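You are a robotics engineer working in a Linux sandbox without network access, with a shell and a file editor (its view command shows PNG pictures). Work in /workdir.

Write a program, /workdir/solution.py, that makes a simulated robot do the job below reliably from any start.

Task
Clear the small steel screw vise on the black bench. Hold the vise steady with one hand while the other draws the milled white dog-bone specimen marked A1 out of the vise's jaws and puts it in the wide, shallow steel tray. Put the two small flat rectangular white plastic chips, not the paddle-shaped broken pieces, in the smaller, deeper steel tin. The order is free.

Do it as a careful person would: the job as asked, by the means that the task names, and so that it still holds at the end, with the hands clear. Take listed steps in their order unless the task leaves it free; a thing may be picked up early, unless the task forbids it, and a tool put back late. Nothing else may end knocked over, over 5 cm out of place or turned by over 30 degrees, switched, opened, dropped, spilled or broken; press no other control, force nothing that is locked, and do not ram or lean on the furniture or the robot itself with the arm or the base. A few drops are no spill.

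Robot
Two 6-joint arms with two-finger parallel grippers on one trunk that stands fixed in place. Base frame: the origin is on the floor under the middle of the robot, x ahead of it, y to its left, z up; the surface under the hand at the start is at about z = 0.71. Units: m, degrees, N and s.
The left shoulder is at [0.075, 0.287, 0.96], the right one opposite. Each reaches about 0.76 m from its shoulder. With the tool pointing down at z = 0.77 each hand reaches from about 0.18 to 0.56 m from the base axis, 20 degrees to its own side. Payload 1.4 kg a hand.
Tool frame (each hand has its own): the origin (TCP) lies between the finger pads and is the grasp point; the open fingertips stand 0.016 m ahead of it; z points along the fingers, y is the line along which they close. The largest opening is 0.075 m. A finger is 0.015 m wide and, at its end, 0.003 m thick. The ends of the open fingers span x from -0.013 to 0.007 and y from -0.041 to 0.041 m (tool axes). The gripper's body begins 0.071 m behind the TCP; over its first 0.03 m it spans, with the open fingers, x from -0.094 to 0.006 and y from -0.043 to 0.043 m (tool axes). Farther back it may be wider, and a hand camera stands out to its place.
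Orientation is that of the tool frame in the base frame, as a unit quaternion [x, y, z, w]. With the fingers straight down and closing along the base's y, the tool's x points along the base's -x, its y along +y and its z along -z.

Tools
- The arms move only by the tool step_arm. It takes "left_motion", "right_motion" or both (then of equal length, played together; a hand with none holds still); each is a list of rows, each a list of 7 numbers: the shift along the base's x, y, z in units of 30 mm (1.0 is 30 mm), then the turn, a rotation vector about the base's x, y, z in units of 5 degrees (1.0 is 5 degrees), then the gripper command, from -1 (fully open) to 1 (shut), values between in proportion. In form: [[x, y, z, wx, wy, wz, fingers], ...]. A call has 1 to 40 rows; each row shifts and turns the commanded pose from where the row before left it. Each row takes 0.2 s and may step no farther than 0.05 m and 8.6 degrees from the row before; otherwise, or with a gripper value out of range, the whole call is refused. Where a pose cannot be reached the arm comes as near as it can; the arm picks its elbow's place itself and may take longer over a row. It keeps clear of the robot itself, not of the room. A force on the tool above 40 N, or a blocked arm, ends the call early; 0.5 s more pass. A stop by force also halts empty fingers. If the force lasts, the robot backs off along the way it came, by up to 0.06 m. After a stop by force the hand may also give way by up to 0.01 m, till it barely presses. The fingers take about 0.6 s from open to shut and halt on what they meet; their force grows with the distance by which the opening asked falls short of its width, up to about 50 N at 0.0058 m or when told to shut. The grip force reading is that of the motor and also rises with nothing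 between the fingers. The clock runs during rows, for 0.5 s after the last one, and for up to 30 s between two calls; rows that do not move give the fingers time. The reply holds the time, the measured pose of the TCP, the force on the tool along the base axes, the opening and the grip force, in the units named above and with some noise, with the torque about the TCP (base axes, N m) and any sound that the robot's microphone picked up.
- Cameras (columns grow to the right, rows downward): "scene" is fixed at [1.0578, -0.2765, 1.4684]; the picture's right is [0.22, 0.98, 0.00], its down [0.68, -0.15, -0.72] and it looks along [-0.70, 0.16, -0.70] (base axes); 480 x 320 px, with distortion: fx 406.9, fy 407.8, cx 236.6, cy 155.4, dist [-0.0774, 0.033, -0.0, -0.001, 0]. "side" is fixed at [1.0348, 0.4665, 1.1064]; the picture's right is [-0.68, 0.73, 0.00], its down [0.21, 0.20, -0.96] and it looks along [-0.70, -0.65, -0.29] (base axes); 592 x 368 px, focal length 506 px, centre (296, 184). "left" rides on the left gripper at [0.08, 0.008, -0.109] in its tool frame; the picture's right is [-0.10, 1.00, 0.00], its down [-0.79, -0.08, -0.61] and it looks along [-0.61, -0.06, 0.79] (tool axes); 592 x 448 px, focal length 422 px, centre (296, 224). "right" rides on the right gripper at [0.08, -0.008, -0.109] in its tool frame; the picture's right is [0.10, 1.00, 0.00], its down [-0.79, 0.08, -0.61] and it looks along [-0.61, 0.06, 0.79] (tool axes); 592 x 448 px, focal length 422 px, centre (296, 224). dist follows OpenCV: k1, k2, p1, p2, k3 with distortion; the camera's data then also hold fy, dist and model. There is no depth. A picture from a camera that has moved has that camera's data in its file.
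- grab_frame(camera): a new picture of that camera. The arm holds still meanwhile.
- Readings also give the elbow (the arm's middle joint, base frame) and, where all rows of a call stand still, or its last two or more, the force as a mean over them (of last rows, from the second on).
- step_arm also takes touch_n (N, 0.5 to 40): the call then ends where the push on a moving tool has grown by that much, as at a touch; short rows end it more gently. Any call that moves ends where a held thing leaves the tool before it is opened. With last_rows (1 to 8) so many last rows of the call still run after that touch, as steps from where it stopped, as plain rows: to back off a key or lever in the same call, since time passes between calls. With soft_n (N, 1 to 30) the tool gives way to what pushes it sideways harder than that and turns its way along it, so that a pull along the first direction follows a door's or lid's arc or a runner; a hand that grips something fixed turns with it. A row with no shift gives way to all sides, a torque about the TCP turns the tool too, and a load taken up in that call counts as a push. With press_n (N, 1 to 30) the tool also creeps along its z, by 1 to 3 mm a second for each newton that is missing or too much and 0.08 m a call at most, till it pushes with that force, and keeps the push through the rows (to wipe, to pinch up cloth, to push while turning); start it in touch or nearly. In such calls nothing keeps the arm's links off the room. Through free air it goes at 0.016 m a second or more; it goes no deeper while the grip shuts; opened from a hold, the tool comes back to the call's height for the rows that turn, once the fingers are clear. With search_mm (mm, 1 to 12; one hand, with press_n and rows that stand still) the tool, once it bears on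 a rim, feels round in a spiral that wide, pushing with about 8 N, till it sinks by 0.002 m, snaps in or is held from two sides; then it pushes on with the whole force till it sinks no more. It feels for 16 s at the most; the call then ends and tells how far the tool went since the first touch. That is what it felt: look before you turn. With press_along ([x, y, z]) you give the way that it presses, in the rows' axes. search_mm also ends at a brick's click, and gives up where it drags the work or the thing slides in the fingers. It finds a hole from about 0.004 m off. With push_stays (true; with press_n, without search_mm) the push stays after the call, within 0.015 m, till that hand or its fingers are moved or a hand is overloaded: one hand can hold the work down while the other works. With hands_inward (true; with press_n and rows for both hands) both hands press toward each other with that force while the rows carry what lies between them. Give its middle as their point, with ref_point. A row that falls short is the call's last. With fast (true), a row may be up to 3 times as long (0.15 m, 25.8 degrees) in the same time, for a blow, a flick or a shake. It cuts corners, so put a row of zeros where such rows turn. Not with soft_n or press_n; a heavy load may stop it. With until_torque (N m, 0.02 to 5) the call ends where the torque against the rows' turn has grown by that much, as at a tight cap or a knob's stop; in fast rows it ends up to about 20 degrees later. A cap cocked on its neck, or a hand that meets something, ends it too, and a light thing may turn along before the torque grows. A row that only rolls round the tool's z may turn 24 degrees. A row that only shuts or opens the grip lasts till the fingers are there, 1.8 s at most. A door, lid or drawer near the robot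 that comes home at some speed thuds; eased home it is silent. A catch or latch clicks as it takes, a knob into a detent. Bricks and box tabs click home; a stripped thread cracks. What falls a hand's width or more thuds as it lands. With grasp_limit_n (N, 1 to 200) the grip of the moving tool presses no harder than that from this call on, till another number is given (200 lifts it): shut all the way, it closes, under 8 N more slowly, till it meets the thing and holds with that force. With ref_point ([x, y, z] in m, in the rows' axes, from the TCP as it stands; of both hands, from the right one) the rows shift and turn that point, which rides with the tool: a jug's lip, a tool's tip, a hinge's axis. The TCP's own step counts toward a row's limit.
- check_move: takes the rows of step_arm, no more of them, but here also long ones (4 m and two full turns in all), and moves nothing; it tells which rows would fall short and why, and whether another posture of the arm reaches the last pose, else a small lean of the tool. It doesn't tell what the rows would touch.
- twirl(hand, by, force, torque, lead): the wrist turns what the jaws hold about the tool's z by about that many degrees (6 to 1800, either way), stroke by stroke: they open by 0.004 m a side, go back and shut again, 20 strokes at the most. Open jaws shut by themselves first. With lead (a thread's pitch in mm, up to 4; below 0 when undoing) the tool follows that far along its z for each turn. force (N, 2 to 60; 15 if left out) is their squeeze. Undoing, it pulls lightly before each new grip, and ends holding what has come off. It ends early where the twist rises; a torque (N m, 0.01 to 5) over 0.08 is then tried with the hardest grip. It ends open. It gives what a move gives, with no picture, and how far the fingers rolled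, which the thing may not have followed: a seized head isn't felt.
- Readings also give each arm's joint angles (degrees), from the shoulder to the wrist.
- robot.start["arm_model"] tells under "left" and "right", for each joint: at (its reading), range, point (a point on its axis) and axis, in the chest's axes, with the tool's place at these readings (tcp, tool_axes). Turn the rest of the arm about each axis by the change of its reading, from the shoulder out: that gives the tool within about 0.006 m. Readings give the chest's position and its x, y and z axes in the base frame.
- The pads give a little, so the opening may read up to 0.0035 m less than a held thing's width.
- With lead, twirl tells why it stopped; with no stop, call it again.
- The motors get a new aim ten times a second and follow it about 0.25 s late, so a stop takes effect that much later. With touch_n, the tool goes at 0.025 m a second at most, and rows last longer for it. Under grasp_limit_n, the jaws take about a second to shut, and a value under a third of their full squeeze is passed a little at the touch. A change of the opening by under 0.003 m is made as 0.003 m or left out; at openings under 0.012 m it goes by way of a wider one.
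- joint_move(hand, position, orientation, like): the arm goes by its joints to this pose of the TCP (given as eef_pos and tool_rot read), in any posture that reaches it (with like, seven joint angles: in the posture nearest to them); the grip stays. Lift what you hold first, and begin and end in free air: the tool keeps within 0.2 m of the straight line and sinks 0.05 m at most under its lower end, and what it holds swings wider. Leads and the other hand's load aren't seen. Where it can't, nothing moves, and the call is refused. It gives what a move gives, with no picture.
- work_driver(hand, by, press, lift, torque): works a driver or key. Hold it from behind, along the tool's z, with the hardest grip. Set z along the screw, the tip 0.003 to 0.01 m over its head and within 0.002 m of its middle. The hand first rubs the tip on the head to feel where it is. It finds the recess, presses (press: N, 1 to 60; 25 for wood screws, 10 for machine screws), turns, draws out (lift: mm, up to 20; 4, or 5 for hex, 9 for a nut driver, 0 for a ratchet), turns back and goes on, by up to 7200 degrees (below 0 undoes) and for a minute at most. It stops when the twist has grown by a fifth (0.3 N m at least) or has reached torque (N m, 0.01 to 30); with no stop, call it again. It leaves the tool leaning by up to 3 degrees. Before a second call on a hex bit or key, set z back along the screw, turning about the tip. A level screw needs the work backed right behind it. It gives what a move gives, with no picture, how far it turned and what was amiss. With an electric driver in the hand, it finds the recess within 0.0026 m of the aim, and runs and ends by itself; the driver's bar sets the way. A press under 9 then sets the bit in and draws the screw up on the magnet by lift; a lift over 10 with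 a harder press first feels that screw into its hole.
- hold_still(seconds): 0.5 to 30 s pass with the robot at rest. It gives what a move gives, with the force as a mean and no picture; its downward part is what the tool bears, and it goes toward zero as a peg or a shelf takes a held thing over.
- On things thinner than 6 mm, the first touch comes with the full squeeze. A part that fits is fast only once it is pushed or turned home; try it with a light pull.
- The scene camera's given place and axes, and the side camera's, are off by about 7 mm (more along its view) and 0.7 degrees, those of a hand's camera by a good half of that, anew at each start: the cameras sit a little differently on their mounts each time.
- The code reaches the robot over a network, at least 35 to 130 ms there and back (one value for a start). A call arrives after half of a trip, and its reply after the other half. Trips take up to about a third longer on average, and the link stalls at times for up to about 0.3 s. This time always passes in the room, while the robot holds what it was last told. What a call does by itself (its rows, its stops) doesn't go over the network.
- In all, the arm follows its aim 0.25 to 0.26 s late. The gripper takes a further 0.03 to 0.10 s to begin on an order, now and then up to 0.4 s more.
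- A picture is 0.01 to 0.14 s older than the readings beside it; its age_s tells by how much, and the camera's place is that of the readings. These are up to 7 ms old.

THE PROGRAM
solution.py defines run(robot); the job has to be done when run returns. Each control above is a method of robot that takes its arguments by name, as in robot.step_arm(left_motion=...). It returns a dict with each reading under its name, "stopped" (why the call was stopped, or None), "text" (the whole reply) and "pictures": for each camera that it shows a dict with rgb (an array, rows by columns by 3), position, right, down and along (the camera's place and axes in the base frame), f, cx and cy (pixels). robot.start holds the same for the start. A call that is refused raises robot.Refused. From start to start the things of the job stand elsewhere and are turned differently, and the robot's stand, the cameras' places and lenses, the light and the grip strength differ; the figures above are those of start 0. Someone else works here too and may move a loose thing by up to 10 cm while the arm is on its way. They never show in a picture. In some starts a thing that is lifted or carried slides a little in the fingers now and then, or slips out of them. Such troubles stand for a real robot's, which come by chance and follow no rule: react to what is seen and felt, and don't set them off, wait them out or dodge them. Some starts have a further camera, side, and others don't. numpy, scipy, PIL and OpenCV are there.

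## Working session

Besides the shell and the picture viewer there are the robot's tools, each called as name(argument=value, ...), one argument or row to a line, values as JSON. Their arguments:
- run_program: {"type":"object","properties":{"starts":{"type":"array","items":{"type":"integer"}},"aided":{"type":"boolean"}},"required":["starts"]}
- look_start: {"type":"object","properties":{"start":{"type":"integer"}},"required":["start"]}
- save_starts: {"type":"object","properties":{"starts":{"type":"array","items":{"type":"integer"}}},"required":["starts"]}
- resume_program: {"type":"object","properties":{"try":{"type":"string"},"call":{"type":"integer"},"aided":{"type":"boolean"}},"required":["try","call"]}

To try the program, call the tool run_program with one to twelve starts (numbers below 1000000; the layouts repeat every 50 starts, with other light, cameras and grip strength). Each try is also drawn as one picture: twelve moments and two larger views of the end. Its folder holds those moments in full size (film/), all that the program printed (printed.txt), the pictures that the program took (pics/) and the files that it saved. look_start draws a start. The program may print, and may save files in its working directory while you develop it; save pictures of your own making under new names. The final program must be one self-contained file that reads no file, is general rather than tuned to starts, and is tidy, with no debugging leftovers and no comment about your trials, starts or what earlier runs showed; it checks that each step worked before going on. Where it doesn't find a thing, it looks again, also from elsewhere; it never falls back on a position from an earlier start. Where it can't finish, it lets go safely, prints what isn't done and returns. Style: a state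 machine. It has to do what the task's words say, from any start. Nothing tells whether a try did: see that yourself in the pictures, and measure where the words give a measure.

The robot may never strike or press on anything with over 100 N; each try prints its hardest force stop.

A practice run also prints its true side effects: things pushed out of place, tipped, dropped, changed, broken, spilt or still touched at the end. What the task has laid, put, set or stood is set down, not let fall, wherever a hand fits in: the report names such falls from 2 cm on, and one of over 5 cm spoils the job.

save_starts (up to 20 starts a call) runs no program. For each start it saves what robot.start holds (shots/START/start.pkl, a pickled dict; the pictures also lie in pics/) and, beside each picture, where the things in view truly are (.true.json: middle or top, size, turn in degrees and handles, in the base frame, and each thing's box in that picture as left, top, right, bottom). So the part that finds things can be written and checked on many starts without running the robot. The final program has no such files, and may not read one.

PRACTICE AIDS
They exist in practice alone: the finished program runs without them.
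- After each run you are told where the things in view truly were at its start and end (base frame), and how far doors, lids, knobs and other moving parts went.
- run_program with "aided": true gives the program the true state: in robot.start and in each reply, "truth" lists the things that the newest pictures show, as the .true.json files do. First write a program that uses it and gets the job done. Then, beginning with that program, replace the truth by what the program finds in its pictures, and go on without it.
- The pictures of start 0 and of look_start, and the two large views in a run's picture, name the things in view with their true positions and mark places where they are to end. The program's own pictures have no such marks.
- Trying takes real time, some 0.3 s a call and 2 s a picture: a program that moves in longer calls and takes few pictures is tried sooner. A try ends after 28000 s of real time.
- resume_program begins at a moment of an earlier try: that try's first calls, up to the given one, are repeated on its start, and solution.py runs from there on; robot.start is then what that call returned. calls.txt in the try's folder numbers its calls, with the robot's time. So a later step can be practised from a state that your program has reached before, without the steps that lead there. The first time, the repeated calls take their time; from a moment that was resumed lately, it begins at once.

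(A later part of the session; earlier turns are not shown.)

```bash
cd /workdir; cat src/f_move.py src/g_job.py
```

```text
# ------------------------------------------------------------------------------------- moving

CLEAR, CRUISE = BENCH + 0.075, BENCH + 0.16
PARKED = {hand: Pose(np.array([0.17, 0.52 * side, 0.93]), tool_turn(np.pi / 2 * side, 0.0, 0.0))
          for hand, side in SIDE.items()}
STILL = [0.0] * 6


def alike(a, b, within):
    return (np.linalg.norm((a.p - b.p)[:2]) < within
            and np.linalg.norm(turn_between(a.R, b.R)) < 10 * DEG)


def overhead(hand, pose):
    """The pose at cruising height over a lower one. A stretched arm bounces, so it is drawn in."""
    if pose.p[2] >= CRUISE:
        return pose
    above = shifted(pose, (CRUISE - pose.p[2]) * UP)
    stretch = np.interp(inverse(hand, above)[0][2], [15 * DEG, 60 * DEG], [0.05, 0])
    return shifted(above, stretch * unit((shoulder(hand) - pose.p) * [1, 1, 0]))


def eased(count):
    """How far along a way each of count steps leads, with a gentle start and stop."""
    speeds = np.minimum(np.arange(count) + 0.5, 3)
    shares = np.r_[0, np.cumsum(np.minimum(speeds, speeds[::-1]))]
    return shares[:, None] / shares[-1]


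def rows_of(path):
    """The steps along a path in step_arm's units."""
    return np.c_[np.diff(path.p, axis=0) / 0.03, turn_between(path.R[:-1], path.R[1:]) / (5 * DEG)]


class Arms:
    """Moves the hands to true poses, allowing for the joints' errors and friction."""

    def __init__(self, robot, world):
        self.robot, self.world, self.reading = robot, world, robot.start
        self.asked = dict.fromkeys(HANDS, WIDEST)

    def joints(self, hand):
        R = Rotation.from_quat(self.reading[hand + "_tool_rot"]).as_matrix()
        return inverse(hand, Pose(np.array(self.reading[hand + "_eef_pos"], float), R))[0]

    def pose(self, hand):
        return forward(hand, self.joints(hand) + self.world.joint_error(hand))[0]

    def opening(self, hand):
        return self.reading[hand + "_grip_width"]

    def grips_something(self, hand):
        return self.asked[hand] == 0 and self.opening(hand) > 0.0006

    def spheres(self, hand):
        return arm_spheres(hand, self.pose(hand), self.opening(hand))

    def view(self, camera):
        picture = self.robot.grab_frame(camera=camera)["pictures"][camera]
        return View(camera, picture, {hand: self.joints(hand) for hand in HANDS},
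                    {hand: self.opening(hand) for hand in HANDS})

    def path(self, hand, start, end, pace):
        """Poses to command between two true poses: even in the joints, and never sagging."""
        first, last = (inverse(hand, pose)[0] - self.world.joint_error(hand) for pose in (start, end))
        last = np.clip(last, JOINT_LOW, JOINT_HIGH)
        for shares in map(eased, range(1, 200)):
            path = forward(hand, first + shares * (last - first))[0]
            line = path.p[0] + shares * (path.p[-1] - path.p[0])
            path.p[:, 2] = np.maximum(path.p[:, 2], line[:, 2])
            if alike(start, end, 0.09):
                path = Pose(line, path.R)
            if np.linalg.norm(rows_of(path).reshape(-1, 3), axis=1).max() <= pace:
                break
        return path

    def play(self, rows, rest=1, **options):
        """Plays rows for one or both hands, with the fingers as they were last asked."""
        length = max(map(len, rows.values())) + rest
        padded = {hand: [[*map(float, row), 1 - 2 * self.asked[hand] / WIDEST]
                         for row in [*own, *[STILL] * (length - len(own))]] for hand, own in rows.items()}
        for begin in range(0, length, 40):
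            motions = {hand + "_motion": own[begin:begin + 40] for hand, own in padded.items()}
            try:
                self.reading = self.robot.step_arm(**motions, **options)
            except self.robot.Refused as refusal:
                raise Setback(f"a move was refused: {refusal}") from refusal
            if self.reading["stopped"]:
                raise Setback(f"a move was {self.reading['stopped']}")

    def fingers(self, hand, opening, **options):
        self.asked[hand] = float(opening)
        self.play({hand: []}, rest=3, **options)

    def slide(self, hand, goal, pace=0.65, **options):
        self.play({hand: rows_of(self.path(hand, self.pose(hand), goal, pace))}, **options)

    def rise(self, hand):
        """Lifts the hand straight up and with care till it is clear, then to cruising height."""
        start = self.pose(hand)
        for step in (0.02, 0.04, 0.04):
            height = self.pose(hand).p[2]
            if height < CLEAR:
                self.slide(hand, shifted(start, (height + step - start.p[2]) * UP))
        for _ in range(2):
            if self.pose(hand).p[2] < CRUISE - 0.012:
                self.slide(hand, overhead(hand, start))

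    def passes_clear(self, hand, start, end):
        """Whether the way between two poses keeps clear of the other arm."""
        joints = np.linspace(inverse(hand, start)[0], inverse(hand, end)[0], 25)
        spheres = arm_spheres(hand, forward(hand, joints)[0], max(self.opening(hand), self.asked[hand]))
        apart = separation(spheres, self.spheres(OTHER[hand]))
        return apart.min() > min(0.025, apart[0] - 0.003, apart[-1] - 0.003)

    def travel(self, hand, goal):
        """Takes a hand up, across above everything on the bench, and down to its goal."""
        self.rise(hand)
        start, above = self.pose(hand), overhead(hand, goal)
        aside = [-0.04, 0.13 * SIDE[hand], 0.02]
        for stops in ([above], [shifted(start, aside), shifted(above, aside), above]):
            if all(self.passes_clear(hand, *leg) for leg in zip([start] + stops, stops)):
                break
        else:
            raise Setback(f"the other arm is in the {hand} hand's way")
        for stop in stops:
            self.slide(hand, stop, 0.8 if self.grips_something(hand) else 1.4, rest=2)
        if goal.p[2] < CRUISE:
            self.slide(hand, goal, rest=2)

    def park(self, hand):
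        if np.linalg.norm(self.pose(hand).p - PARKED[hand].p) > 0.08:
            self.travel(hand, PARKED[hand])

    def haul(self, hand, goal):
        """Moves a hand to a pose against friction, then takes the strain off the soft joints."""
        lag = np.zeros(3)
        for _ in range(3):
            if not alike(self.pose(hand), goal, 0.01):
                self.slide(hand, goal, 0.15, rest=2)
                lag += goal.p - self.pose(hand).p
        self.slide(hand, shifted(self.pose(hand), -0.7 * lag), 0.3)

    def descend(self, hand, goal, touch=False):
        """Lowers the hand to a pose in shrinking steps; with touch, on until it rests on something.
        The joints are soft, so steps that the hand does not follow only build up a light push.
        Tells whether it got there."""
        bottom = goal.p[2] - 0.012 * touch
        mark, push, lag = np.inf, np.zeros(3), 0.0
        for _ in range(30):
            now = self.pose(hand).p
            if now[2] < mark - 0.002:
                mark, push = now[2], np.zeros(3)
            move = (goal.p - now) * [1, 1, 0] * (np.linalg.norm(push[:2]) < 0.007)
            height, aside = now[2] - goal.p[2], np.linalg.norm(move)
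            step = np.clip(0.4 * height, 0.004, 0.015)
            blocked = -push[2] > (0.011 if height < 0.008 else 0.018 + step) or lag > 0.038
            if blocked or now[2] < bottom + 0.0015 and aside < 0.003:
                break
            move[2] = max(-step * (aside < 0.0025 + 0.15 * abs(height)), bottom - now[2])
            self.slide(hand, Pose(now + move, goal.R))
            push += move
            lag = max(lag + self.pose(hand).p[2] - now[2] - move[2], 0)
        error = self.pose(hand).p - goal.p
        return error[2] < 0.011 and np.linalg.norm(error[:2]) < 0.006


# ------------------------------------------------------------------------------------ the job

CONTAINER = {"specimen": "tray", "chip": "tin"}
USUAL_HAND = {"specimen": "right", "tray": "right", "chip": "left", "tin": "left", "vise": "left"}
GENTLE_GRIP, FIRM_GRIP = 20, 200
MOST_TRIES, MOST_SETBACKS = 8, 24
AWKWARD = 7.0
STANCES = np.array([(0, -5, 0), (60, 20, 15), (-60, 20, -15)]) * DEG      # yaw, tilt, lean
SEARCH_PLACES = np.array([(x, y, 0) for x in (0.4, 0.52, 0.64) for y in np.linspace(-0.36, 0.36, 7)])

# A thing in the fingers: its corners and which way is up in the tool's frame, its width between
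# the pads, and the hand's pose when it was gripped.
Load = namedtuple("Load", "points up width origin")


def as_load(thing, pose, width):
    """A thing as it sits in the hand once the fingers have squared and centred it."""
    signs = np.array(list(np.ndindex(2, 2, 2))) * 2 - 1
    corners = to_base(thing.pose, thing.shape.box_middle + thing.shape.box_half * signs)
    axes = np.vstack([thing.pose.R.T, -thing.pose.R.T]) @ pose.R
    square = turn(np.cross(axes[axes[:, 1].argmax()], [0, 1, 0]))
    points = ((corners - pose.p) @ pose.R - [0, 0, 0.01]) @ square.T + [0, 0, 0.01]
    return Load(points - points.mean(0) * [0, 1, 0], square @ pose.R[2], width, pose)


def place_of(load, pose):
    """The place (x, y, yaw) on the bench under a load."""
    corners = to_base(pose, load.points)
    length = corners[4] - corners[0]
    return np.r_[corners.mean(0)[:2], np.arctan2(length[1], length[0])]


class Job:
    """The state machine. Each state is a method that returns the next one."""

    def __init__(self, robot):
        cameras = list(robot.start["pictures"])
        self.fixed_cameras = sorted(camera for camera in cameras if camera not in HANDS)
        self.world = World(cameras)
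        self.arms = Arms(robot, self.world)
        self.planner = Planner(self.world)
        self.left_to_do = Counter(specimen=1, chip=2)
        self.tries = Counter()
        self.kind = self.name = self.hand = self.plan = self.holder = self.load = self.view = None
        self.surveyed = set()
        self.vise_home = self.vise_goal = None
        self.drawn = False
        self.put_at = []

    def run(self):
        state, setbacks = self.calibrate, 0
        while state and setbacks < MOST_SETBACKS + 4:
            try:
                state = state()
            except (Setback, np.linalg.LinAlgError) as trouble:
                print(f"Setback: {trouble}.")
                setbacks += 1
                if setbacks >= MOST_SETBACKS:
                    self.tries.update(dict.fromkeys(USUAL_HAND, MOST_TRIES))
                state = self.recover
        for kind, count in self.left_to_do.items():
            if count:
                print(f"Not done: {count} {kind} still to be put in the {CONTAINER[kind]}.")
        if not self.vise_at_home():
            print("Not done: the vise was not seen in its place at the end.")

    # Looking

    def picture(self, hand):
        """Takes a picture with a hand's camera; gives the names of the things that it shows."""
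        kinds = {"tray", "tin", "vise", "chip"}
        if self.left_to_do["specimen"] and not (self.load and self.kind == "specimen"):
            kinds.add("specimen")
        self.view = self.arms.view(hand)
        seen = self.world.observe(self.view, kinds)
        if "vise" in seen and (self.vise_home is None or not self.hand and self.vise_at_home()):
            self.vise_home = self.world.filter["vise"]
        return seen

    def vise_at_home(self):
        if "vise" not in self.world.shapes:
            return False
        error = self.world.filter["vise"] - self.vise_home
        return np.linalg.norm(error[:2]) < 0.036 and abs(wrap(error[2])) < 24 * DEG

    def look(self, hand, name, stance, place=None):
        """Takes a picture of a known thing, or of a place where one of that kind may be."""
        if OTHER[hand] != self.holder:
            self.arms.park(OTHER[hand])
        thing = self.world.thing(name) if place is None else Thing(SHAPES[name][0], on_bench(place))
        view = self.planner.viewpoint(hand, thing, name, stance, self.arms.spheres(OTHER[hand]), self.load)
        if view.cost >= UNFIT:
            return set()
        if not self.load:
            self.arms.rise(hand)
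            self.arms.asked[hand] = WIDEST
        self.arms.travel(hand, view.pose)
        return self.picture(hand)

    def places_to_look(self, kind):
        """Where a thing was last seen and what the fixed cameras suggest, from every stance; then
        the rest of the bench, ever farther from there."""
        last = self.world.last_seen.get(kind)
        if last is not None:
            yield from ((last, stance) for stance in STANCES)
        for camera in self.fixed_cameras if kind not in CONTAINER else []:
            for place in self.world.leads(self.arms.view(camera), kind):
                yield from ((place, stance) for stance in STANCES[:2])
        if last is None:
            last = np.array([0.5, 0.15 * SIDE[USUAL_HAND[kind]], 0])
        order = np.argsort(np.linalg.norm((SEARCH_PLACES - last)[:, :2], axis=1))
        for places in np.split(SEARCH_PLACES[order], [9]):
            yield from ((place, stance) for stance in STANCES for place in places)

    def find(self, kind, hand):
        """Searches until a hand's camera has seen a thing of that kind."""
        if self.world.known(kind):
            return
        for place, stance in self.places_to_look(kind):
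            alone = self.holder or self.load
            self.look(hand if alone or place[1] * SIDE[hand] > -0.12 else OTHER[hand], kind, stance, place)
            if self.world.known(kind):
                return
        self.tries[self.kind] += MOST_TRIES // 2
        self.surveyed.discard(hand)
        raise Setback(f"no {kind} was found")

    def stances(self, hand):
        """The stances, the one nearest to the hand's first."""
        roll = self.arms.joints(hand)[5] * SIDE[hand]
        return sorted(STANCES, key=lambda stance: abs(stance[0] - roll))

    def confirm(self, hand, name):
        """Whether a hand's camera sees a thing from one of the stances."""
        return any(name in self.world.shapes and name in self.look(hand, name, stance)
                   for stance in self.stances(hand))

    def survey(self, hand):
        """Looks at the same things from all stances, which tells the errors of the arm's joints."""
        self.world.filter.loosen(hand + " joints", 0.3 * JOINT_SIGMA)
        for attempt in range(3):
            if attempt:
                self.world.doubt(hand)
            misses = 0
            for name in ["vise"] + [box for box in CONTAINER.values() if USUAL_HAND[box] == hand]:
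                for stance in np.roll(STANCES, attempt, 0):
                    self.find(name, hand)
                    if name not in self.look(hand, name, stance):
                        self.world.forget(name)
                        misses += 1
            if misses < 3:
                break
        self.surveyed.add(hand)

    def approach(self, hand, name, plan, goal):
        """Hovers over a goal, looks, and plans again with plan(goal) till the goal stays put."""
        confirmed = False
        for _ in range(5):
            last, goal = goal, plan(goal)
            if goal.cost >= UNFIT:
                raise Setback(f"the {hand} hand has no way to the {kind_of(name)}")
            hover = shifted(goal.pose, (HOVER + 0.03 * bool(self.load)) * UP)
            if not self.load:
                self.arms.asked[hand] = goal.opening
            if not alike(self.arms.pose(hand), hover, 0.025):
                self.arms.travel(hand, hover)
            self.arms.slide(hand, hover, rest=2)
            if confirmed and alike(last.pose, goal.pose, 0.02):
                return goal
            confirmed = name in self.picture(hand) or self.confirm(hand, name)
            if not confirmed:
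                self.world.forget(name)
            if not self.load and not self.holder:
                self.find("vise", hand)
        raise Setback(f"the {kind_of(name)} does not stay put")

    # Gripping

    def lower(self, hand, pose, touch=False):
        if not self.arms.descend(hand, pose, touch):
            self.surveyed.discard(hand)
            raise Setback(f"the {hand} hand did not get down to its place")

    def close_on(self, hand, name, width, tolerance):
        self.arms.fingers(hand, 0.0, grasp_limit_n=GENTLE_GRIP)
        if not self.arms.grips_something(hand) or abs(self.arms.opening(hand) - width + 0.0007) > tolerance:
            self.surveyed.discard(hand)
            raise Setback(f"the {hand} hand's fingers did not close on the {kind_of(name)}")

    def release(self, hand):
        """Opens a hand just enough to let go, and lifts it."""
        if self.arms.grips_something(hand):
            self.arms.fingers(hand, min(self.arms.opening(hand) + 0.013, WIDEST))
        if hand == self.hand:
            self.load = None
        self.arms.rise(hand)
        if hand == self.holder:
            self.holder = None

    def check_load(self):
        if not self.arms.grips_something(self.hand):
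            raise Setback(f"the {self.kind} is no longer in the fingers")

    def set_down(self, pose):
        """Lowers the load to a pose; gives its place."""
        self.check_load()
        self.lower(self.hand, pose)
        self.check_load()
        return place_of(self.load, self.arms.pose(self.hand))

    def free_the_holder(self):
        """Takes the hand on the vise away, with the working hand out of its way."""
        if self.holder:
            holder = self.holder
            self.arms.rise(self.hand)
            pose = self.arms.pose(self.hand)
            if separation(self.arms.spheres(holder), self.arms.spheres(self.hand), 0.15) < 0.05:
                self.arms.slide(self.hand, shifted(pose, [-0.03, 0.15 * SIDE[self.hand], 0]))
            self.release(holder)
            self.arms.park(holder)

    def pick_slider(self, place):
        """Picks the hand that can best slide the vise to a place; gives the state that does it."""
        plans = {hand: self.planner.grip(hand, "vise", to=place) for hand in HANDS}
        self.hand = min(HANDS, key=lambda hand: plans[hand].cost)
        self.plan, self.vise_goal = plans[self.hand], place
        return self.slide_vise

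    # States

    def calibrate(self):
        """Checks the hands' cameras against the fingers."""
        for hand in HANDS:
            for yaw in (0, 25, 50):
                swing = turn(yaw * DEG * SIDE[hand] * UP)
                self.arms.travel(hand, Pose(PARKED[hand].p - [yaw / 1000, 0, 0], swing @ PARKED[hand].R))
                if self.world.calibrate(self.arms.view(hand)):
                    break
        return self.choose

    def choose(self):
        """Picks what to do next; what has given trouble waits for the rest."""
        kinds = [kind for kind in CONTAINER if self.left_to_do[kind] and self.tries[kind] < MOST_TRIES]
        if not kinds:
            return self.check_vise if self.hand and self.tries["vise"] < 4 else self.finish
        self.kind = min(kinds, key=lambda kind: self.tries[kind] // 3)
        self.tries[self.kind] += 1
        return self.locate

    def locate(self):
        """Finds the thing, its container and the vise."""
        for hand in HANDS:
            if hand not in self.surveyed:
                self.survey(hand)
        hand = USUAL_HAND[self.kind]
        self.find(CONTAINER[self.kind], hand)
        self.find("vise", hand)
        self.planner.crowded_from = self.vise_home[0] + 0.1
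        self.world.last_seen.setdefault("specimen", self.vise_home + 0.08 * heading(self.vise_home[2]))
        self.find(self.kind, hand)
        return self.assign

    def assign(self):
        """Picks the hand and the means: a grip if possible; else a chip is first dragged into the
        open, or the vise is slid out of the way."""
        usual, names = USUAL_HAND[self.kind], self.world.known(self.kind)
        means = {self.take: 0, self.drag: 4} if self.kind == "chip" else {
            self.take if self.drawn else self.hold_vise: 0}
        least, choice = np.inf, None
        for hand, (state, extra), name in product((usual, OTHER[usual]), means.items(), names):
            extra += 10 * (hand != usual) + 2 * self.tries[state, hand]
            if extra >= least:
                continue
            if state == self.hold_vise:
                plan = self.planner.hold(OTHER[hand])
            else:
                plan = (self.planner.drag if state == self.drag else self.planner.grip)(hand, name)
            if plan.cost < UNFIT and plan.cost + extra < least:
                least, choice = plan.cost + extra, (state, hand, name, plan)
        if not choice or choice[0] == self.drag and choice[3].cost > AWKWARD:
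            for name in names:
                if self.world.gap(self.world.thing("vise"), name) < 0.09:
                    return self.pick_slider(self.planner.room_for(name))
        if not choice:
            for name in names:
                self.world.forget(name)
            raise Setback(f"neither hand can get at the {self.kind}")
        state, self.hand, self.name, self.plan = choice
        self.tries[state, self.hand] += 1
        return state

    def drag(self):
        """Presses a fingertip on a chip that cannot be gripped and pulls it into the open."""
        hand, name = self.hand, self.name
        self.arms.park(OTHER[hand])
        drag = self.approach(hand, name, lambda near: self.planner.drag(hand, name, near), self.plan)
        self.lower(hand, drag.pose, touch=True)
        self.world.last_seen[self.kind] = self.world.filter[name] + drag.pull
        self.world.forget(name)
        self.arms.slide(hand, shifted(self.arms.pose(hand), drag.pull), 0.15)
        return self.let_go

    def hold_vise(self):
        """The other hand takes hold of the vise's body, leaving room for the one that draws."""
        holder = OTHER[self.hand]
        self.arms.park(self.hand)
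        hold = self.approach(holder, "vise", lambda near: self.planner.hold(holder, near), self.plan)
        self.lower(holder, hold.pose)
        self.close_on(holder, "vise", hold.width, 0.005)
        self.holder = holder
        self.plan = self.planner.grips(self.hand, "specimen", hold.sample[None, 8:]).first()
        return self.take

    def take(self):
        """Grips the chosen thing and draws it up and clear."""
        hand, name = self.hand, self.name
        if not self.holder:
            self.arms.park(OTHER[hand])
        others = self.arms.spheres(OTHER[hand])
        grip = self.approach(hand, name, lambda near: self.planner.grip(hand, name, others, near), self.plan)
        thing = self.world.thing(name)
        self.world.last_seen[self.kind] = self.world.filter[name]
        self.world.forget(name)
        self.lower(hand, grip.pose, touch=not thing.shape.upright)
        self.close_on(hand, name, grip.width, 0.0015)
        if thing.shape is CHIP:
            self.arms.fingers(hand, 0.0, grasp_limit_n=FIRM_GRIP)
        self.load = as_load(thing, self.arms.pose(hand), grip.width)
        self.tries["put"] = 0
        self.arms.rise(hand)
        self.check_load()
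        self.drawn |= self.kind == "specimen"
        return self.put

    def put(self):
        """Sets the held thing down inside its container."""
        hand, box = self.hand, CONTAINER[self.kind]

        def plan(near):
            return self.planner.setdown(hand, box, self.load, self.arms.spheres(OTHER[hand]), self.put_at, near)

        self.find(box, hand)
        goal = plan(None)
        if hand != USUAL_HAND[self.kind] or goal.cost > 5:
            self.free_the_holder()
            goal = plan(None)
            if goal.cost >= UNFIT:
                return self.hand_over
        self.put_at.append(self.set_down(self.approach(hand, box, plan, goal).pose))
        self.left_to_do[self.kind] -= 1
        self.tries = Counter({kind: self.tries[kind] for kind in CONTAINER if kind != self.kind})
        self.world.last_seen.pop(self.kind)
        self.release(hand)
        return self.inspect

    def inspect(self):
        """Looks for the thing in its container. Where it does not show against the bright steel,
        it counts as put there unless it has turned up on the bench."""
        kind, place = self.kind, self.put_at[-1]
        for stance in self.stances(self.hand):
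            if self.look(self.hand, kind, stance, place) and self.world.shows(self.view, kind, place):
                return self.let_go
        for fit in self.world.discover(self.view, kind)[self.left_to_do[kind]:]:
            if 0.05 < np.linalg.norm((fit.place - place)[:2]) < 0.2:
                self.left_to_do[kind] += 1
                raise Setback(f"the {kind} lies beside the {CONTAINER[kind]}")
        print(f"The {kind} was set down in the {CONTAINER[kind]}, but no picture shows it there.")
        return self.let_go

    def hand_over(self):
        """Sets the held thing down on bare bench, for the hand that can reach its container."""
        hand = self.hand
        self.look(hand, "tin", STANCES[0], np.r_[MIDDLE.p[:2], 0])
        goal = self.planner.setdown(hand, None, self.load, self.arms.spheres(OTHER[hand]), [])
        if goal.cost >= UNFIT:
            raise Setback(f"there is no room to hand the {self.kind} over")
        self.arms.travel(hand, shifted(goal.pose, HOVER * UP))
        self.world.last_seen[self.kind] = self.set_down(goal.pose)
        return self.let_go

    def put_back(self):
        """Returns the held thing to where it was taken from."""
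        self.arms.travel(self.hand, shifted(self.load.origin, HOVER * UP))
        self.arms.descend(self.hand, self.load.origin)
        return self.let_go

    def check_vise(self):
        """Looks whether the vise is in its place; if not, it is slid back."""
        hand = USUAL_HAND["vise"]
        self.tries["vise"] += 1
        if not self.confirm(hand, "vise"):
            self.world.forget("vise")
            self.find("vise", hand)
        return self.finish if self.vise_at_home() else self.pick_slider(self.vise_home)

    def slide_vise(self):
        """Grips the vise and slides it over the bench to the place chosen for it."""
        hand, place = self.hand, self.vise_goal
        self.arms.park(OTHER[hand])
        grip = self.approach(hand, "vise", lambda near: self.planner.grip(hand, "vise", near=near, to=place),
                             self.plan)
        self.lower(hand, grip.pose)
        self.close_on(hand, "vise", grip.width, 0.005)
        self.arms.fingers(hand, 0.0, grasp_limit_n=FIRM_GRIP)
        goal = carried(self.arms.pose(hand), self.world.thing("vise").pose, on_bench(place))
        self.world.forget("vise")
        self.world.last_seen["vise"] = place
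        self.arms.haul(hand, goal)
        return self.let_go

    def let_go(self):
        """Frees both hands and lifts them, the working hand first."""
        if self.hand:
            self.release(self.hand)
        self.free_the_holder()
        for hand in HANDS:
            self.release(hand)
        return self.choose

    def recover(self):
        """After a setback, what is still held is set down; anything else begins anew."""
        if self.load and self.arms.grips_something(self.hand):
            self.tries["put"] += 1
            if self.tries["put"] < 6:
                return self.put if self.tries["put"] < 3 else self.put_back
        elif self.load:
            way = (self.load.origin, self.arms.pose(self.hand))
            self.world.last_seen[self.kind] = np.mean([place_of(self.load, pose) for pose in way], 0)
        return self.let_go

    def finish(self):
        for hand in HANDS:
            self.arms.park(hand)


def run(robot):
    Job(robot).run()
```

```bash
cd /workdir; cat src/e_plan.py; cat tools/rec.py
```

```text
# ----------------------------------------------------------------------------------- planning

def handle(x, y, z, closing, skew, lean, width, depth, cost):
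    """Where the pads may close on a thing: ranges of x, y and z (mm), the direction of closing and
    how far the hand may be skewed and leant against it (degrees), the width there, how far the
    fingertips reach past the point (mm), and a cost that ranks the handles."""
    return [np.array([x, y, z, (-skew, skew), (-62, 62), (-lean, lean), (8, 20)]
                     + [(value, value) for value in (closing + flip, width, depth, cost)], float)
            for flip in (0, 180)]


HANDLES = {
    VISE: handle((22, 22), (50.5, 50.5), (31, 38), 0, 3, 4, 30, 8, 0.0)         # bracket's sides
    + handle((12, 32), (50.5, 50.5), (37, 40), 90, 5, 12, 8.6, 4, 0.6)          # bracket's faces
    + handle((21, 21), (-30, -30), (33, 37), 0, 90, 4, 24.6, 7, 0.1)            # post
    + handle((-30, -20), (2.5, 2.5), (30, 30), 90, 3, 40, 26, 6, 0.1)           # stem
    + handle((14, 14), (-49, 50), (10, 12), 0, 3, 4, 46, 4, 0.6),               # base plate
    CHIP: handle((-9, 9), (0, 0), (0, 0), 90, 22, 0, 18, 0, 0.0)
    + handle((0, 0), (-2, 2), (0, 0), 0, 14, 0, 30, 0, 0.3),
    LYING: handle((-45, -28), (0, 0), (0, 0), 90, 22, 0, 20, 0, 0.0)
    + handle((28, 45), (0, 0), (0, 0), 90, 22, 0, 20, 0, 0.0),
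    **{shape: handle((-47, -27), (0, 0), (z - 1, z + 6), 90, 28, 22, 2, 6, 0.0)
       + handle((27, 47), (0, 0), (z - 1, z + 6), 90, 28, 22, 2, 6, 0.0)
       for shape, z in ((STANDING, 10), (CLAMPED, 30))}}
UNFIT = 30.0
HOVER = 0.05
FLOOR = 0.004
MIDDLE = on_bench(np.array([0.44, 0.0, 0.0]))


class Plan(namedtuple("Plan", "pose opening width cost sample pull", defaults=[None])):
    """A hand pose with the fingers' opening, the width they will meet, the cost, the sample that
    the search found it by, and for a drag the pull. The fields may hold a whole batch."""

    def first(self):
        return Plan(pick(self.pose, 0), *(field[0] for field in self[1:5]))


def evolve(cost, samples, rng, rounds=10):
    """Random search in the unit cube that narrows down on its best samples; gives them, best first."""
    costs = cost(samples)
    for spread in np.geomspace(0.15, 0.015, rounds):
        best = np.argsort(costs)[:24]
        children = np.repeat(samples[best], 10, 0)
        children += spread * rng.normal(size=children.shape) * (rng.random(children.shape) < 0.6)
        children = np.clip(children, 0, 0.999)
        samples, costs = np.vstack([samples[best], children]), np.r_[costs[best], cost(children)]
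    return samples[np.argsort(costs)]


def shortfall(value, wanted, least):
    """No cost above the wanted value, a cost of 3 at the least, and a prohibitive one below it."""
    lack = np.maximum(wanted - value, 0) / (wanted - least)
    return 3 * np.minimum(lack, 1) ** 2 + (lack > 1) * (UNFIT + 10 * lack)


def separation(spheres, others, lift=0.0):
    """How near an arm comes to the other arm, on a way up by lift."""
    a, b = (np.float32(centres - BENCH * UP) for centres, _ in (spheres, others))
    squares = dot(a, a)[..., None] + dot(b, b)[..., None, :] - 2 * a @ np.swapaxes(b, -1, -2)
    below = b[..., None, :, 2] - a[..., 2:]
    squares += (below - np.clip(below, 0, lift)) ** 2 - below ** 2
    return (np.sqrt(np.maximum(squares, 0)) - np.float32(spheres[1][:, None] + others[1])).min((-1, -2))


def closeness(spheres, others):
    return shortfall(separation(spheres, others, 0.12), 0.045, 0.012)


def from_shoulder(hand, points):
    return np.linalg.norm((points - shoulder(hand))[..., :2], axis=-1)


def unlike(poses, near):
    """The cost of departing from an earlier plan."""
    if near is None:
        return 0
    return (3 * np.minimum(np.linalg.norm(turn_between(near.pose.R, poses.R), axis=-1), 0.4)
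            + 20 * np.minimum(np.linalg.norm(poses.p - near.pose.p, axis=-1), 0.03))


def seeded(samples, near):
    return samples if near is None else np.vstack([near.sample, samples])


class Planner:
    """Chooses hand poses that can be reached and that keep clear of everything."""

    def __init__(self, world):
        self.world = world
        self.rng = np.random.default_rng(0)
        self.crowded_from = np.inf

    def gaps(self, centres, radii, but):
        """How far spheres are from the things."""
        gap = np.full(centres.shape[:-1], 0.05)
        low = centres[..., 2] - radii < BENCH + 0.075
        for thing in self.world.things(but):
            near = low & (np.abs(centres - thing.pose.p).max(-1) < thing.shape.radius + 0.07)
            gap[near] = np.minimum(gap[near], thing.distance(centres[near]) - (radii + 0 * gap)[near])
        return gap

    def pose_cost(self, hand, poses, opening, others=None, but=None):
        """What speaks against poses that the hand comes down to from above."""
        joints, spare = inverse(hand, poses)
        spare = np.minimum(spare, inverse(hand, shifted(poses, HOVER * UP))[1])
        cost = shortfall(spare, 0.025, 0.005) + 0.1 * joints[:, 5] ** 2
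        good = np.flatnonzero(cost < UNFIT)
        cost[cost >= UNFIT] += 10 * UNFIT
        centres, radii = arm_spheres(hand, pick(poses, good), (opening + 0 * cost)[good])
        gap = np.min([self.gaps(centres + lift * UP, radii, but) for lift in (0, 0.015, 0.035)], 0)
        height = centres[..., 2] - radii - BENCH
        crowded = np.minimum(centres[..., 0] + radii - self.crowded_from, 0.1 - height)
        cost[good] += (shortfall(gap[:, :FINGER_COUNT].min(1), 0.008, 0.001)
                       + shortfall(height[:, ABOVE_PADS].min(1), 0.012, 0.004)
                       + shortfall(np.minimum(gap, height)[:, FINGER_COUNT:].min(1), 0.02, 0.003)
                       + 100 * np.maximum(crowded[:, FINGER_COUNT:], 0).max(1))
        if others is not None:
            cost[good] += closeness((centres, radii), others)
        return cost

    def grips(self, hand, name, samples, others=None, near=None):
        """The grips on a thing that samples of the unit cube stand for."""
        thing = self.world.thing(name)
        flat = thing.shape in (CHIP, LYING)
        table = np.array(HANDLES[thing.shape])
        low, high = np.moveaxis(table[(samples[:, 0] * len(table)).astype(int)], -1, 0)
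        values = low + (high - low) * np.pad(samples[:, 1:], ((0, 0), (0, 4)))
        x, y, z, skew, tilt, lean, play, closing, width, depth, rank = values.T
        R = thing.pose.R @ tool_turn((closing - 90 + skew) * DEG, tilt * DEG, lean * DEG)
        pad = np.c_[np.clip(tilt / 5, -4, 4) * flat, 0 * depth, 1000 * FINGERTIP - depth] / 1000
        poses = Pose(to_base(thing.pose, values[:, :3] / 1000) - (R @ pad[..., None])[..., 0], R)
        opening = (width + play) / 1000
        cost = self.pose_cost(hand, poses, opening, others) + rank + unlike(poses, near)
        cost += (tilt / (45 if flat else 70)) ** 2 + ((20 - play) / 8) ** 2
        if thing.shape is not VISE:
            shut = finger_centres(poses, width / 1000)
            cost += shortfall(self.gaps(shut, FINGERS[:, 3], name).min(1), 0.008, 0.002)
            cost += (skew / 16) ** 2 + (lean / 16) ** 2
            cost += ((np.abs(x) - 33 * (thing.shape is not CHIP)) / 10) ** 2
        if thing.shape.upright:
            # The foot of a thing on edge can kick out from under fingers that pinch it high up.
            cost += (1 + (skew / 10) ** 2) * 2 * samples[:, 3] ** 2
        return Plan(poses, opening, width / 1000, cost, samples)

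    def grip(self, hand, name, others=None, near=None, to=None):
        """The best grip on a thing. With near, one like that earlier plan is preferred; with to,
        the hand must be able to keep it when the thing is at that place."""
        def grips(samples):
            plan = self.grips(hand, name, samples, others, near)
            if to is None:
                return plan
            there = carried(plan.pose, self.world.thing(name).pose, on_bench(to))
            return plan._replace(cost=plan.cost + self.pose_cost(hand, there, plan.opening, but=name))

        samples = seeded(self.rng.random((3000, 8)), near)
        return grips(evolve(lambda v: grips(v).cost, samples, self.rng)[:1]).first()

    def hold(self, hand, near=None):
        """A grip on the vise, chosen together with the other hand's grip on the specimen."""
        def holds(v):
            return self.grips(hand, "vise", v, near=near)

        def draws(v):
            return self.grips(OTHER[hand], "specimen", v)

        def cost(v):
            hold, draw = holds(v[:, :8]), draws(v[:, 8:])
            return hold.cost + draw.cost + closeness(arm_spheres(OTHER[hand], draw.pose, draw.opening),
                                                     arm_spheres(hand, hold.pose, hold.opening))

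        halves = []
        for grips in (holds, draws):
            samples = self.rng.random((8000, 8))
            costs = grips(samples).cost
            fit = np.argsort(costs)[:max(30, (costs < UNFIT).sum())]
            halves.append(samples[self.rng.choice(fit, 3000)])
        samples = np.hstack(halves)
        kinds = (samples[:, 0] * len(HANDLES[VISE])).astype(int)
        best = np.vstack([evolve(cost, samples[kinds == kind], self.rng, 3)[:24] for kind in set(kinds)])
        best = evolve(cost, seeded(best, near), self.rng, 14)[:1]
        return holds(best[:, :8])._replace(cost=cost(best), sample=best).first()

    def search(self, poses, cost, low, high, near=None):
        """The best parameters within bounds, and a plan with their pose and cost."""
        def values(samples):
            return low + (high - low) * samples

        samples = seeded(self.rng.random((3000, len(low))), near)
        best = evolve(lambda v: cost(values(v)), samples, self.rng)[:1]
        return values(best)[0], Plan(pick(poses(values(best)), 0), 0.0, 0.0, cost(values(best))[0], best[0])

    def setdown(self, hand, name, load, others, spared, near=None):
        """A hand pose that sets the load down inside a container, away from the spared points;
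        with no container named, on bare bench where the other hand can take it over."""
        opening, level = load.width + 0.012, BENCH + FLOOR * bool(name) + 0.004
        tips = np.array([(x, y * opening / 2, FINGERTIP) for x in (-0.006, 0.006) for y in (-1, 1)])
        if name:
            box = self.world.thing(name)
            frame, inner = box.pose, (box.shape.box_middle + box.shape.box_half).max(0)[:2] - 0.007
        else:
            frame, inner = MIDDLE, np.array([0.12, 0.12])

        def poses(v):
            R = tool_turn(v[:, 2], v[:, 3], v[:, 4])
            p = to_base(frame, v[:, :3] * [1, 1, 0]) - R @ load.points.mean(0)
            p[:, 2] = level - (np.vstack([load.points, tips]) @ R[:, 2].T).min(0)
            return Pose(p, R)

        def cost(v):
            candidates = poses(v)
            placed = to_base(candidates, load.points)
            total = self.pose_cost(hand, candidates, opening, others) + unlike(candidates, near)
            if name:
                total += shortfall((inner - np.abs(box.local(placed)[..., :2])).min((1, 2)), 0.02, 0.004)
            else:
                total += shortfall(self.world.room(placed).min(1), 0.045, 0.015)
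                total += 30 * np.maximum(from_shoulder(OTHER[hand], placed.mean(1)) - 0.45, 0)
            total += shortfall(level - placed[..., 2].mean(1), -0.011, -0.018)
            total += 6 * (1 - candidates.R[:, 2] @ load.up) + 0.3 * dot(v[:, :2], v[:, :2] / inner ** 2)
            for point in spared:
                total += 30 * np.maximum(0.035 - np.linalg.norm((placed.mean(1) - point)[:, :2], axis=1), 0)
            return total

        limits = np.r_[inner, np.pi, 62 * DEG, 30 * DEG]
        return self.search(poses, cost, -limits, limits, near)[1]

    def drag(self, hand, name, near=None):
        """Where shut fingertips can press on a thing to pull it into the open, and the pull."""
        thing = self.world.thing(name)
        top = thing.shape.box_middle[0] + thing.shape.box_half[0]
        outline = to_base(thing.pose, thing.shape.points[::3])
        spots = np.maximum(top[:2] - 0.005, 0)

        def poses(v):
            R = tool_turn(v[:, 2], v[:, 3], v[:, 4])
            spot = to_base(thing.pose, np.c_[v[:, :2], top[2] + 0.003 + 0 * v[:, 0]])
            tip = np.outer(np.clip(0.02 * v[:, 3], -0.006, 0.006), [1, 0, 0]) + FINGERTIP * UP
            return Pose(spot - (R @ tip[..., None])[..., 0], R)

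        def cost(v):
            start, pull = poses(v), heading(v[:, 5]) * v[:, 6:]
            total = unlike(start, near) + dot(v[:, 3:5], v[:, 3:5]) + dot(v[:, :2], v[:, :2] / top[:2] ** 2)
            total += np.max([self.pose_cost(hand, shifted(start, share * pull), 0.0)
                             for share in (0, 0.25, 0.6, 1)], 0)
            for other in self.world.things(name):
                least = min(other.distance(outline).min(), 0.003)
                gap = [other.distance(outline + share * pull[:, None]).min(1) for share in (0.25, 0.6, 1)]
                total += shortfall(np.min(gap, 0), least + 0.006, least - 0.001)
            end = thing.pose.p + pull
            total += 100 * np.maximum(0.035 - self.world.room(end), 0) + 10 * v[:, 6]
            return total + 40 * np.maximum(from_shoulder(hand, end) - 0.54, 0)

        limits = np.r_[spots, np.pi, 62 * DEG, 50 * DEG, np.pi]
        best, plan = self.search(poses, cost, np.r_[-limits, 0.03], np.r_[limits, 0.08], near)
        return plan._replace(pull=heading(best[5]) * best[6])

    def room_for(self, name):
        """A place for the vise, a short way off, that leaves more room round a thing."""
        def merit(place):
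            gaps = {other: self.world.gap(Thing(VISE, on_bench(place)), other)
                    for other in self.world.shapes if other != "vise"}
            return gaps[name] + 5 * min(*gaps.values(), 0.015)

        return max(self.world.filter["vise"] + 0.06 * heading(np.linspace(90, 270, 19) * DEG), key=merit)

    def viewpoint(self, hand, thing, name, stance, others, load):
        """A hand pose, turned much like a stance, from which its camera has a clear view of a thing."""
        target, nearest = thing.pose.p, 0.245 + 1.2 * thing.shape.radius
        own = np.arctan2(*(target - shoulder(hand))[1::-1])
        points = to_base(thing.pose, thing.shape.points[::len(thing.shape.points) // 7])

        def poses(v):
            R = tool_turn(own + v[:, 0], v[:, 1], v[:, 2])
            return Pose(target - v[:, 3:] * (R @ CAMERA_AIM) - R @ CAMERA_PLACE[hand], R)

        def cost(v):
            candidates = poses(v)
            sight = -candidates.R @ CAMERA_AIM
            total = self.pose_cost(hand, candidates, WIDEST, others) + 10 * (v[:, 3] - nearest)
            total += np.square(v[:, :3] - stance) @ [1.5, 4, 4]
            total += shortfall(sight[:, 2], STEEP + 0.15, STEEP + 0.02)
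            if thing.shape.upright:
                total += 15 * np.maximum(0.5 - np.abs(sight @ thing.pose.R[:, 1]), 0)
            for other in self.world.fixtures(name):
                total += 8 * other.hides(points, target + v[:, 3:] * sight).mean(1)
            along = np.clip(sight @ (others[0] - target).T, 0, v[:, 3:])
            aside = np.linalg.norm(others[0] - target - along[..., None] * sight[:, None], axis=-1) - others[1]
            total += 5 * np.clip(1 - aside.min(1) / thing.shape.radius, 0, 1)
            if load:
                total += 20 * (1 - candidates.R[:, 2] @ load.up)
                total += shortfall(to_base(candidates, load.points)[..., 2].min(1) - BENCH, 0.12, 0.1)
            return total + shortfall(candidates.p[:, 2] - BENCH, 0.14, 0.125)

        return self.search(poses, cost, np.r_[np.array([-100, -25, -30]) * DEG, nearest],
                           np.r_[np.array([100, 35, 30]) * DEG, nearest + 0.15])[1]




# ---- dev recorder
import pickle,time,traceback,functools
np.set_printoptions(precision=3,suppress=True,linewidth=220)
_F=open('dev.txt','w');_LOG=[];_IM=[];_S={'clock':0,'n':0}
def _p(*a):print(*a,file=_F,flush=True)
_KIND={'lower grip':'vise','steel sample tray':'tray','scrap tin':'tin','plastic offcut':'chip','dog-bone specimen':'specimen'}
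def _tp(T):
    out=[]
    for t in T or []:
        k=_KIND.get(t['name'])
        if not k:continue
        c=np.array(t['centre'][:2]);y=t['yaw']*DEG
        if k=='vise':y+=np.pi/2
        if k=='specimen':
            o=[u for u in T if u['name']=='specimen half']
            if o:d=np.array(o[0]['centre'][:2])-c;y=np.arctan2(d[1],d[0]);c=c+d/2
            else:y=y+np.pi/2 if t['tilt']>45 else y+np.pi;c=c+.025*heading(np.array(y))[:2]
        out.append((k,np.r_[c,y]))
    return out
def _d(P):
    a=Rotation.from_matrix(P.R@np.diag([-1.,1,-1])).as_euler('ZXY')/DEG
    return '(%.0f %.0f %.1f y%.0f l%.0f t%.0f)'%(P.p[0]*1e3,P.p[1]*1e3,(P.p[2]-BENCH)*1e3,a[0],a[1],-a[2])
class _Rec:
    def __init__(s,robot):s.robot=robot;s.start=robot.start;s.Refused=robot.Refused;s.r=robot.start
    def step_arm(s,**k):
        r=s.r=s.robot.step_arm(**k);_S['n']+=1;_S['clock']=r['clock'];A=_S['job'].arms;old=A.reading;A.reading=r
        for h in HANDS:
            if h+'_motion' in k:
                m=np.array(k[h+'_motion']);_p('      #%d %.0fs %s n%d d%s -> %s w%.1f g%.0f F%s'%(_S['n'],r['clock'],h[0],len(m),np.round(m[:,:3].sum(0)*30,1),_d(A.pose(h)),r[h+'_grip_width']*1e3,r[h+'_gripper_force'],np.round(r[h+'_contact_force'])),r['stopped'] or '',r.get('sound') or '')
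        A.reading=old
        return r
    def grab_frame(s,camera):
        r=s.robot.grab_frame(camera=camera);_S['n']+=1;_S['pic']=r['pictures'][camera];_S['truth']=r.get('truth')
        _LOG.append(({k:v for k,v in s.r.items() if k not in('pictures','truth','arm_model')},camera,r['pictures'][camera],r.get('truth'),_S['n']));return r
    def __getattr__(s,n):return getattr(s.robot,n)
def _wrap(cls,name,after):
    f=getattr(cls,name)
    @functools.wraps(f)
    def g(self,*a,**k):
        t=time.time();r=f(self,*a,**k);after(self,r,a,time.time()-t);return r
    setattr(cls,name,g)
def _obs(w,seen,a,t):
    v=a[0];TP=_tp(_S['truth']);out=''
    for n in w.shapes:
        e=[(w.filter[n]-p) for k,p in TP if k==kind_of(n)];tag=n+{LYING:'L',CLAMPED:'C'}.get(w.shapes[n],'')
        if n in seen:
            out+=' '+tag+'[%.0f %.0f %.0f]'%(*w.filter[n][:2]*1e3,w.filter[n][2]/DEG)
            if n in _S['pred']:out+='i%.0f'%(1e3*np.linalg.norm((seen_from(w.camera(v),w.thing(n).pose).p-_S['pred'][n])[:2]))
            if e:e=min(e,key=lambda e:np.hypot(*e[:2]));out+='e(%.0f %.0f %.0f)'%(e[0]*1e3,e[1]*1e3,wrap(e[2],w.shapes[n].period)/DEG)
        else:out+=' -'+tag
    _p('   PIC %d #%d %s%s  %.1fs'%(len(_LOG)-1,_S['n'],v.name,out,t))
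    im=np.ascontiguousarray(_S['pic']['rgb'][...,::-1]).copy();cam=w.camera(v)
    for n in w.shapes:
        th=w.thing(n);o,sh=w.visible(v,th,n)
        for u in v.project(cam,to_base(th.pose,o[0]))[sh]:cv2.circle(im,(int(u[0]*8),int(u[1]*8)),7,(0,220,0) if n in seen else (0,0,255),-1,cv2.LINE_AA,3)
    cv2.putText(im,'%d %s #%d'%(len(_LOG)-1,v.name,_S['n']),(4,22),0,.8,(0,255,255),2);cv2.imwrite('o%02d.jpg'%(len(_LOG)-1),im)
_o=World.observe
def _observe(w,v,wanted):
    _LOG[-1]+=((w.filter.names.copy(),w.filter.mean.copy(),w.filter.cov.copy(),{n:[k for k in'VISE TRAY TIN CHIP STANDING LYING CLAMPED'.split() if globals()[k] is s][0] for n,s in w.shapes.items()},set(wanted)),)
    w.filter.reset('wobble',WOBBLE_SIGMA);_S['pred']={n:seen_from(w.camera(v),w.thing(n).pose).p for n in w.shapes};return _o(w,v,wanted)
World.observe=_observe
_wrap(World,'observe',_obs)
_wrap(World,'shows',lambda w,r,a,t:_p('   SHOWS',a[1],r,np.round(a[2],3)))
_wrap(World,'leads',lambda w,r,a,t:_p('   LEADS',a[0].name,a[1],np.round(r,3).tolist()))
def _sig(P,hand,name,pose):
    w=P.world;name=name if name in w.shapes else 'vise';i=w.filter.index(hand+' joints',name);q=inverse(hand,pose)[0]
    def f(x):return seen_from(on_bench(w.filter[name]+x[6:]),forward(hand,q+x[:6])[0]).p
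    J=np.array([(f(1e-5*e)-f(0*e))/1e-5 for e in np.eye(9)]).T
    return 's%.1f/%.1f/%.1f'%tuple(1e3*np.sqrt(np.diag(J@w.filter.cov[np.ix_(i,i)]@J.T)))
_wrap(World,'calibrate',lambda w,r,a,t:_p('   CAL',a[0].name,r,w.filter[a[0].name][:3]*1e3))
for _n in('grip','hold','setdown','drag'):
    _wrap(Planner,_n,lambda P,g,a,t,n=_n:_p('   PLAN',n,a[0],a[1] if n!='hold' else '',_d(g.pose),_sig(P,a[0],a[1] if n!='hold' else 'vise',g.pose),'w%s o%.0f c%.1f sp%.0f %.1fs'%(round(g.width*1e3) if n!='drag' else np.round(g.pull[:2]*1e3),g.opening*1e3,g.cost,inverse(a[0],g.pose)[1]*1e3,t)))
def _state(n):
    f=getattr(Job,n)
    @functools.wraps(f)
    def g(self):
        _p('STATE',n,self.name,self.hand,'#%d'%_S['n'])
        try:return f(self)
        except Setback as e:_p('SETBACK',e);raise
    setattr(Job,n,g)
for _n in 'calibrate choose locate assign hold_vise take put put_back hand_over let_go recover finish drag inspect check_vise slide_vise'.split():
    if hasattr(Job,_n):_state(_n)
def run(robot):
    job=_S['job']=Job(_Rec(robot))
    try:job.run()
    except Exception:_p(traceback.format_exc());print('CRASH',traceback.format_exc()[-300:])
    finally:pickle.dump(_LOG,open('log.pkl','wb'))
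```

```bash
cd /workdir; python3 tools/sum.py 038_start173 | cut -c1-220 | tail -50; ls runs/038_start173
```

```text
038_start173 p3Lv p4Lv p5Lv p6Lvs p8R p9R p10R p11R p13Lv4s4c p14Lc4nc p15Lvcnc p16Ln4 p17Lv5s4c4n p18Rv11s14c9c6 p19Rvscn4c p20Rvs p22Rs9t p23Rs4t p24Rv6sn6c4t p25Rt 
  hold_vise specl#54 p26Rv8s7 (576 48 36.8 y2 l28 t39) s1.3/1.2/1.2 w26 o46 c10.1 sp66 d(0 1 -1) w26.5 g16 
  take specl#66 p27L p28Lv5s8c4 (686 55 18.5 y-17 l-13 t46) s1.7/1.7/1.6 w2 o21 c9.5 sp8 d(1 0 1) w1.5 g21 put specl#92 
  hand_over specl#98 p29Lv8c7c8t11 p30Rv5c5cs 
  take specr#117 p31Rc6c5 p32Rc4ncs6 (374 27 19.2 y90 l-0 t-1) s1.3/1.3/1.4 w2 o22 c0.2 sp46 d(1 2 -3) w0.0 g46 !!the right hand's fingers did not close on the specimen!! p33Rvcc p34Rvcnc p35Rv p36Rt5 p37Rn5c5t p38Rt p39
  take specr#157 p40Rc p41Rcncs put specr#181 p42Rt4 p43Rt p44Rvt p45Rvt 
  take chipl#209 p46Lcc (461 118 16.0 y-40 l0 t0) s1.2/1.2/1.3 w18 o38 c0.0 sp53 d(1 -2 1) w17.0 g16 put chipl#229 p47Ln9 p48Lcn 
  take chipl#250 p49Lv5c4 (519 132 16.0 y-31 l0 t6) s1.1/1.2/1.2 w18 o38 c0.0 sp28 d(1 -2 2) w17.0 g18 put chipl#270 p50Lv5n p51Lv4n 
  check_vise chipl#293 p52Lv6t7 
  finish chipl#295
calls.txt
dev.txt
film
film.png
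log.pkl
o03.jpg
o04.jpg
o05.jpg
o06.jpg
o08.jpg
o09.jpg
o10.jpg
o11.jpg
o13.jpg
o14.jpg
o15.jpg
o16.jpg
o17.jpg
o18.jpg
o19.jpg
o20.jpg
o22.jpg
o23.jpg
o24.jpg
o25.jpg
o26.jpg
o27.jpg
o28.jpg
o29.jpg
o30.jpg
o31.jpg
o32.jpg
o33.jpg
o34.jpg
o35.jpg
o36.jpg
o37.jpg
o38.jpg
o39.jpg
o40.jpg
o41.jpg
o42.jpg
o43.jpg
o44.jpg
o45.jpg
o46.jpg
o47.jpg
o48.jpg
o49.jpg
o50.jpg
o51.jpg
o52.jpg
pics
printed.txt
solution.py
```

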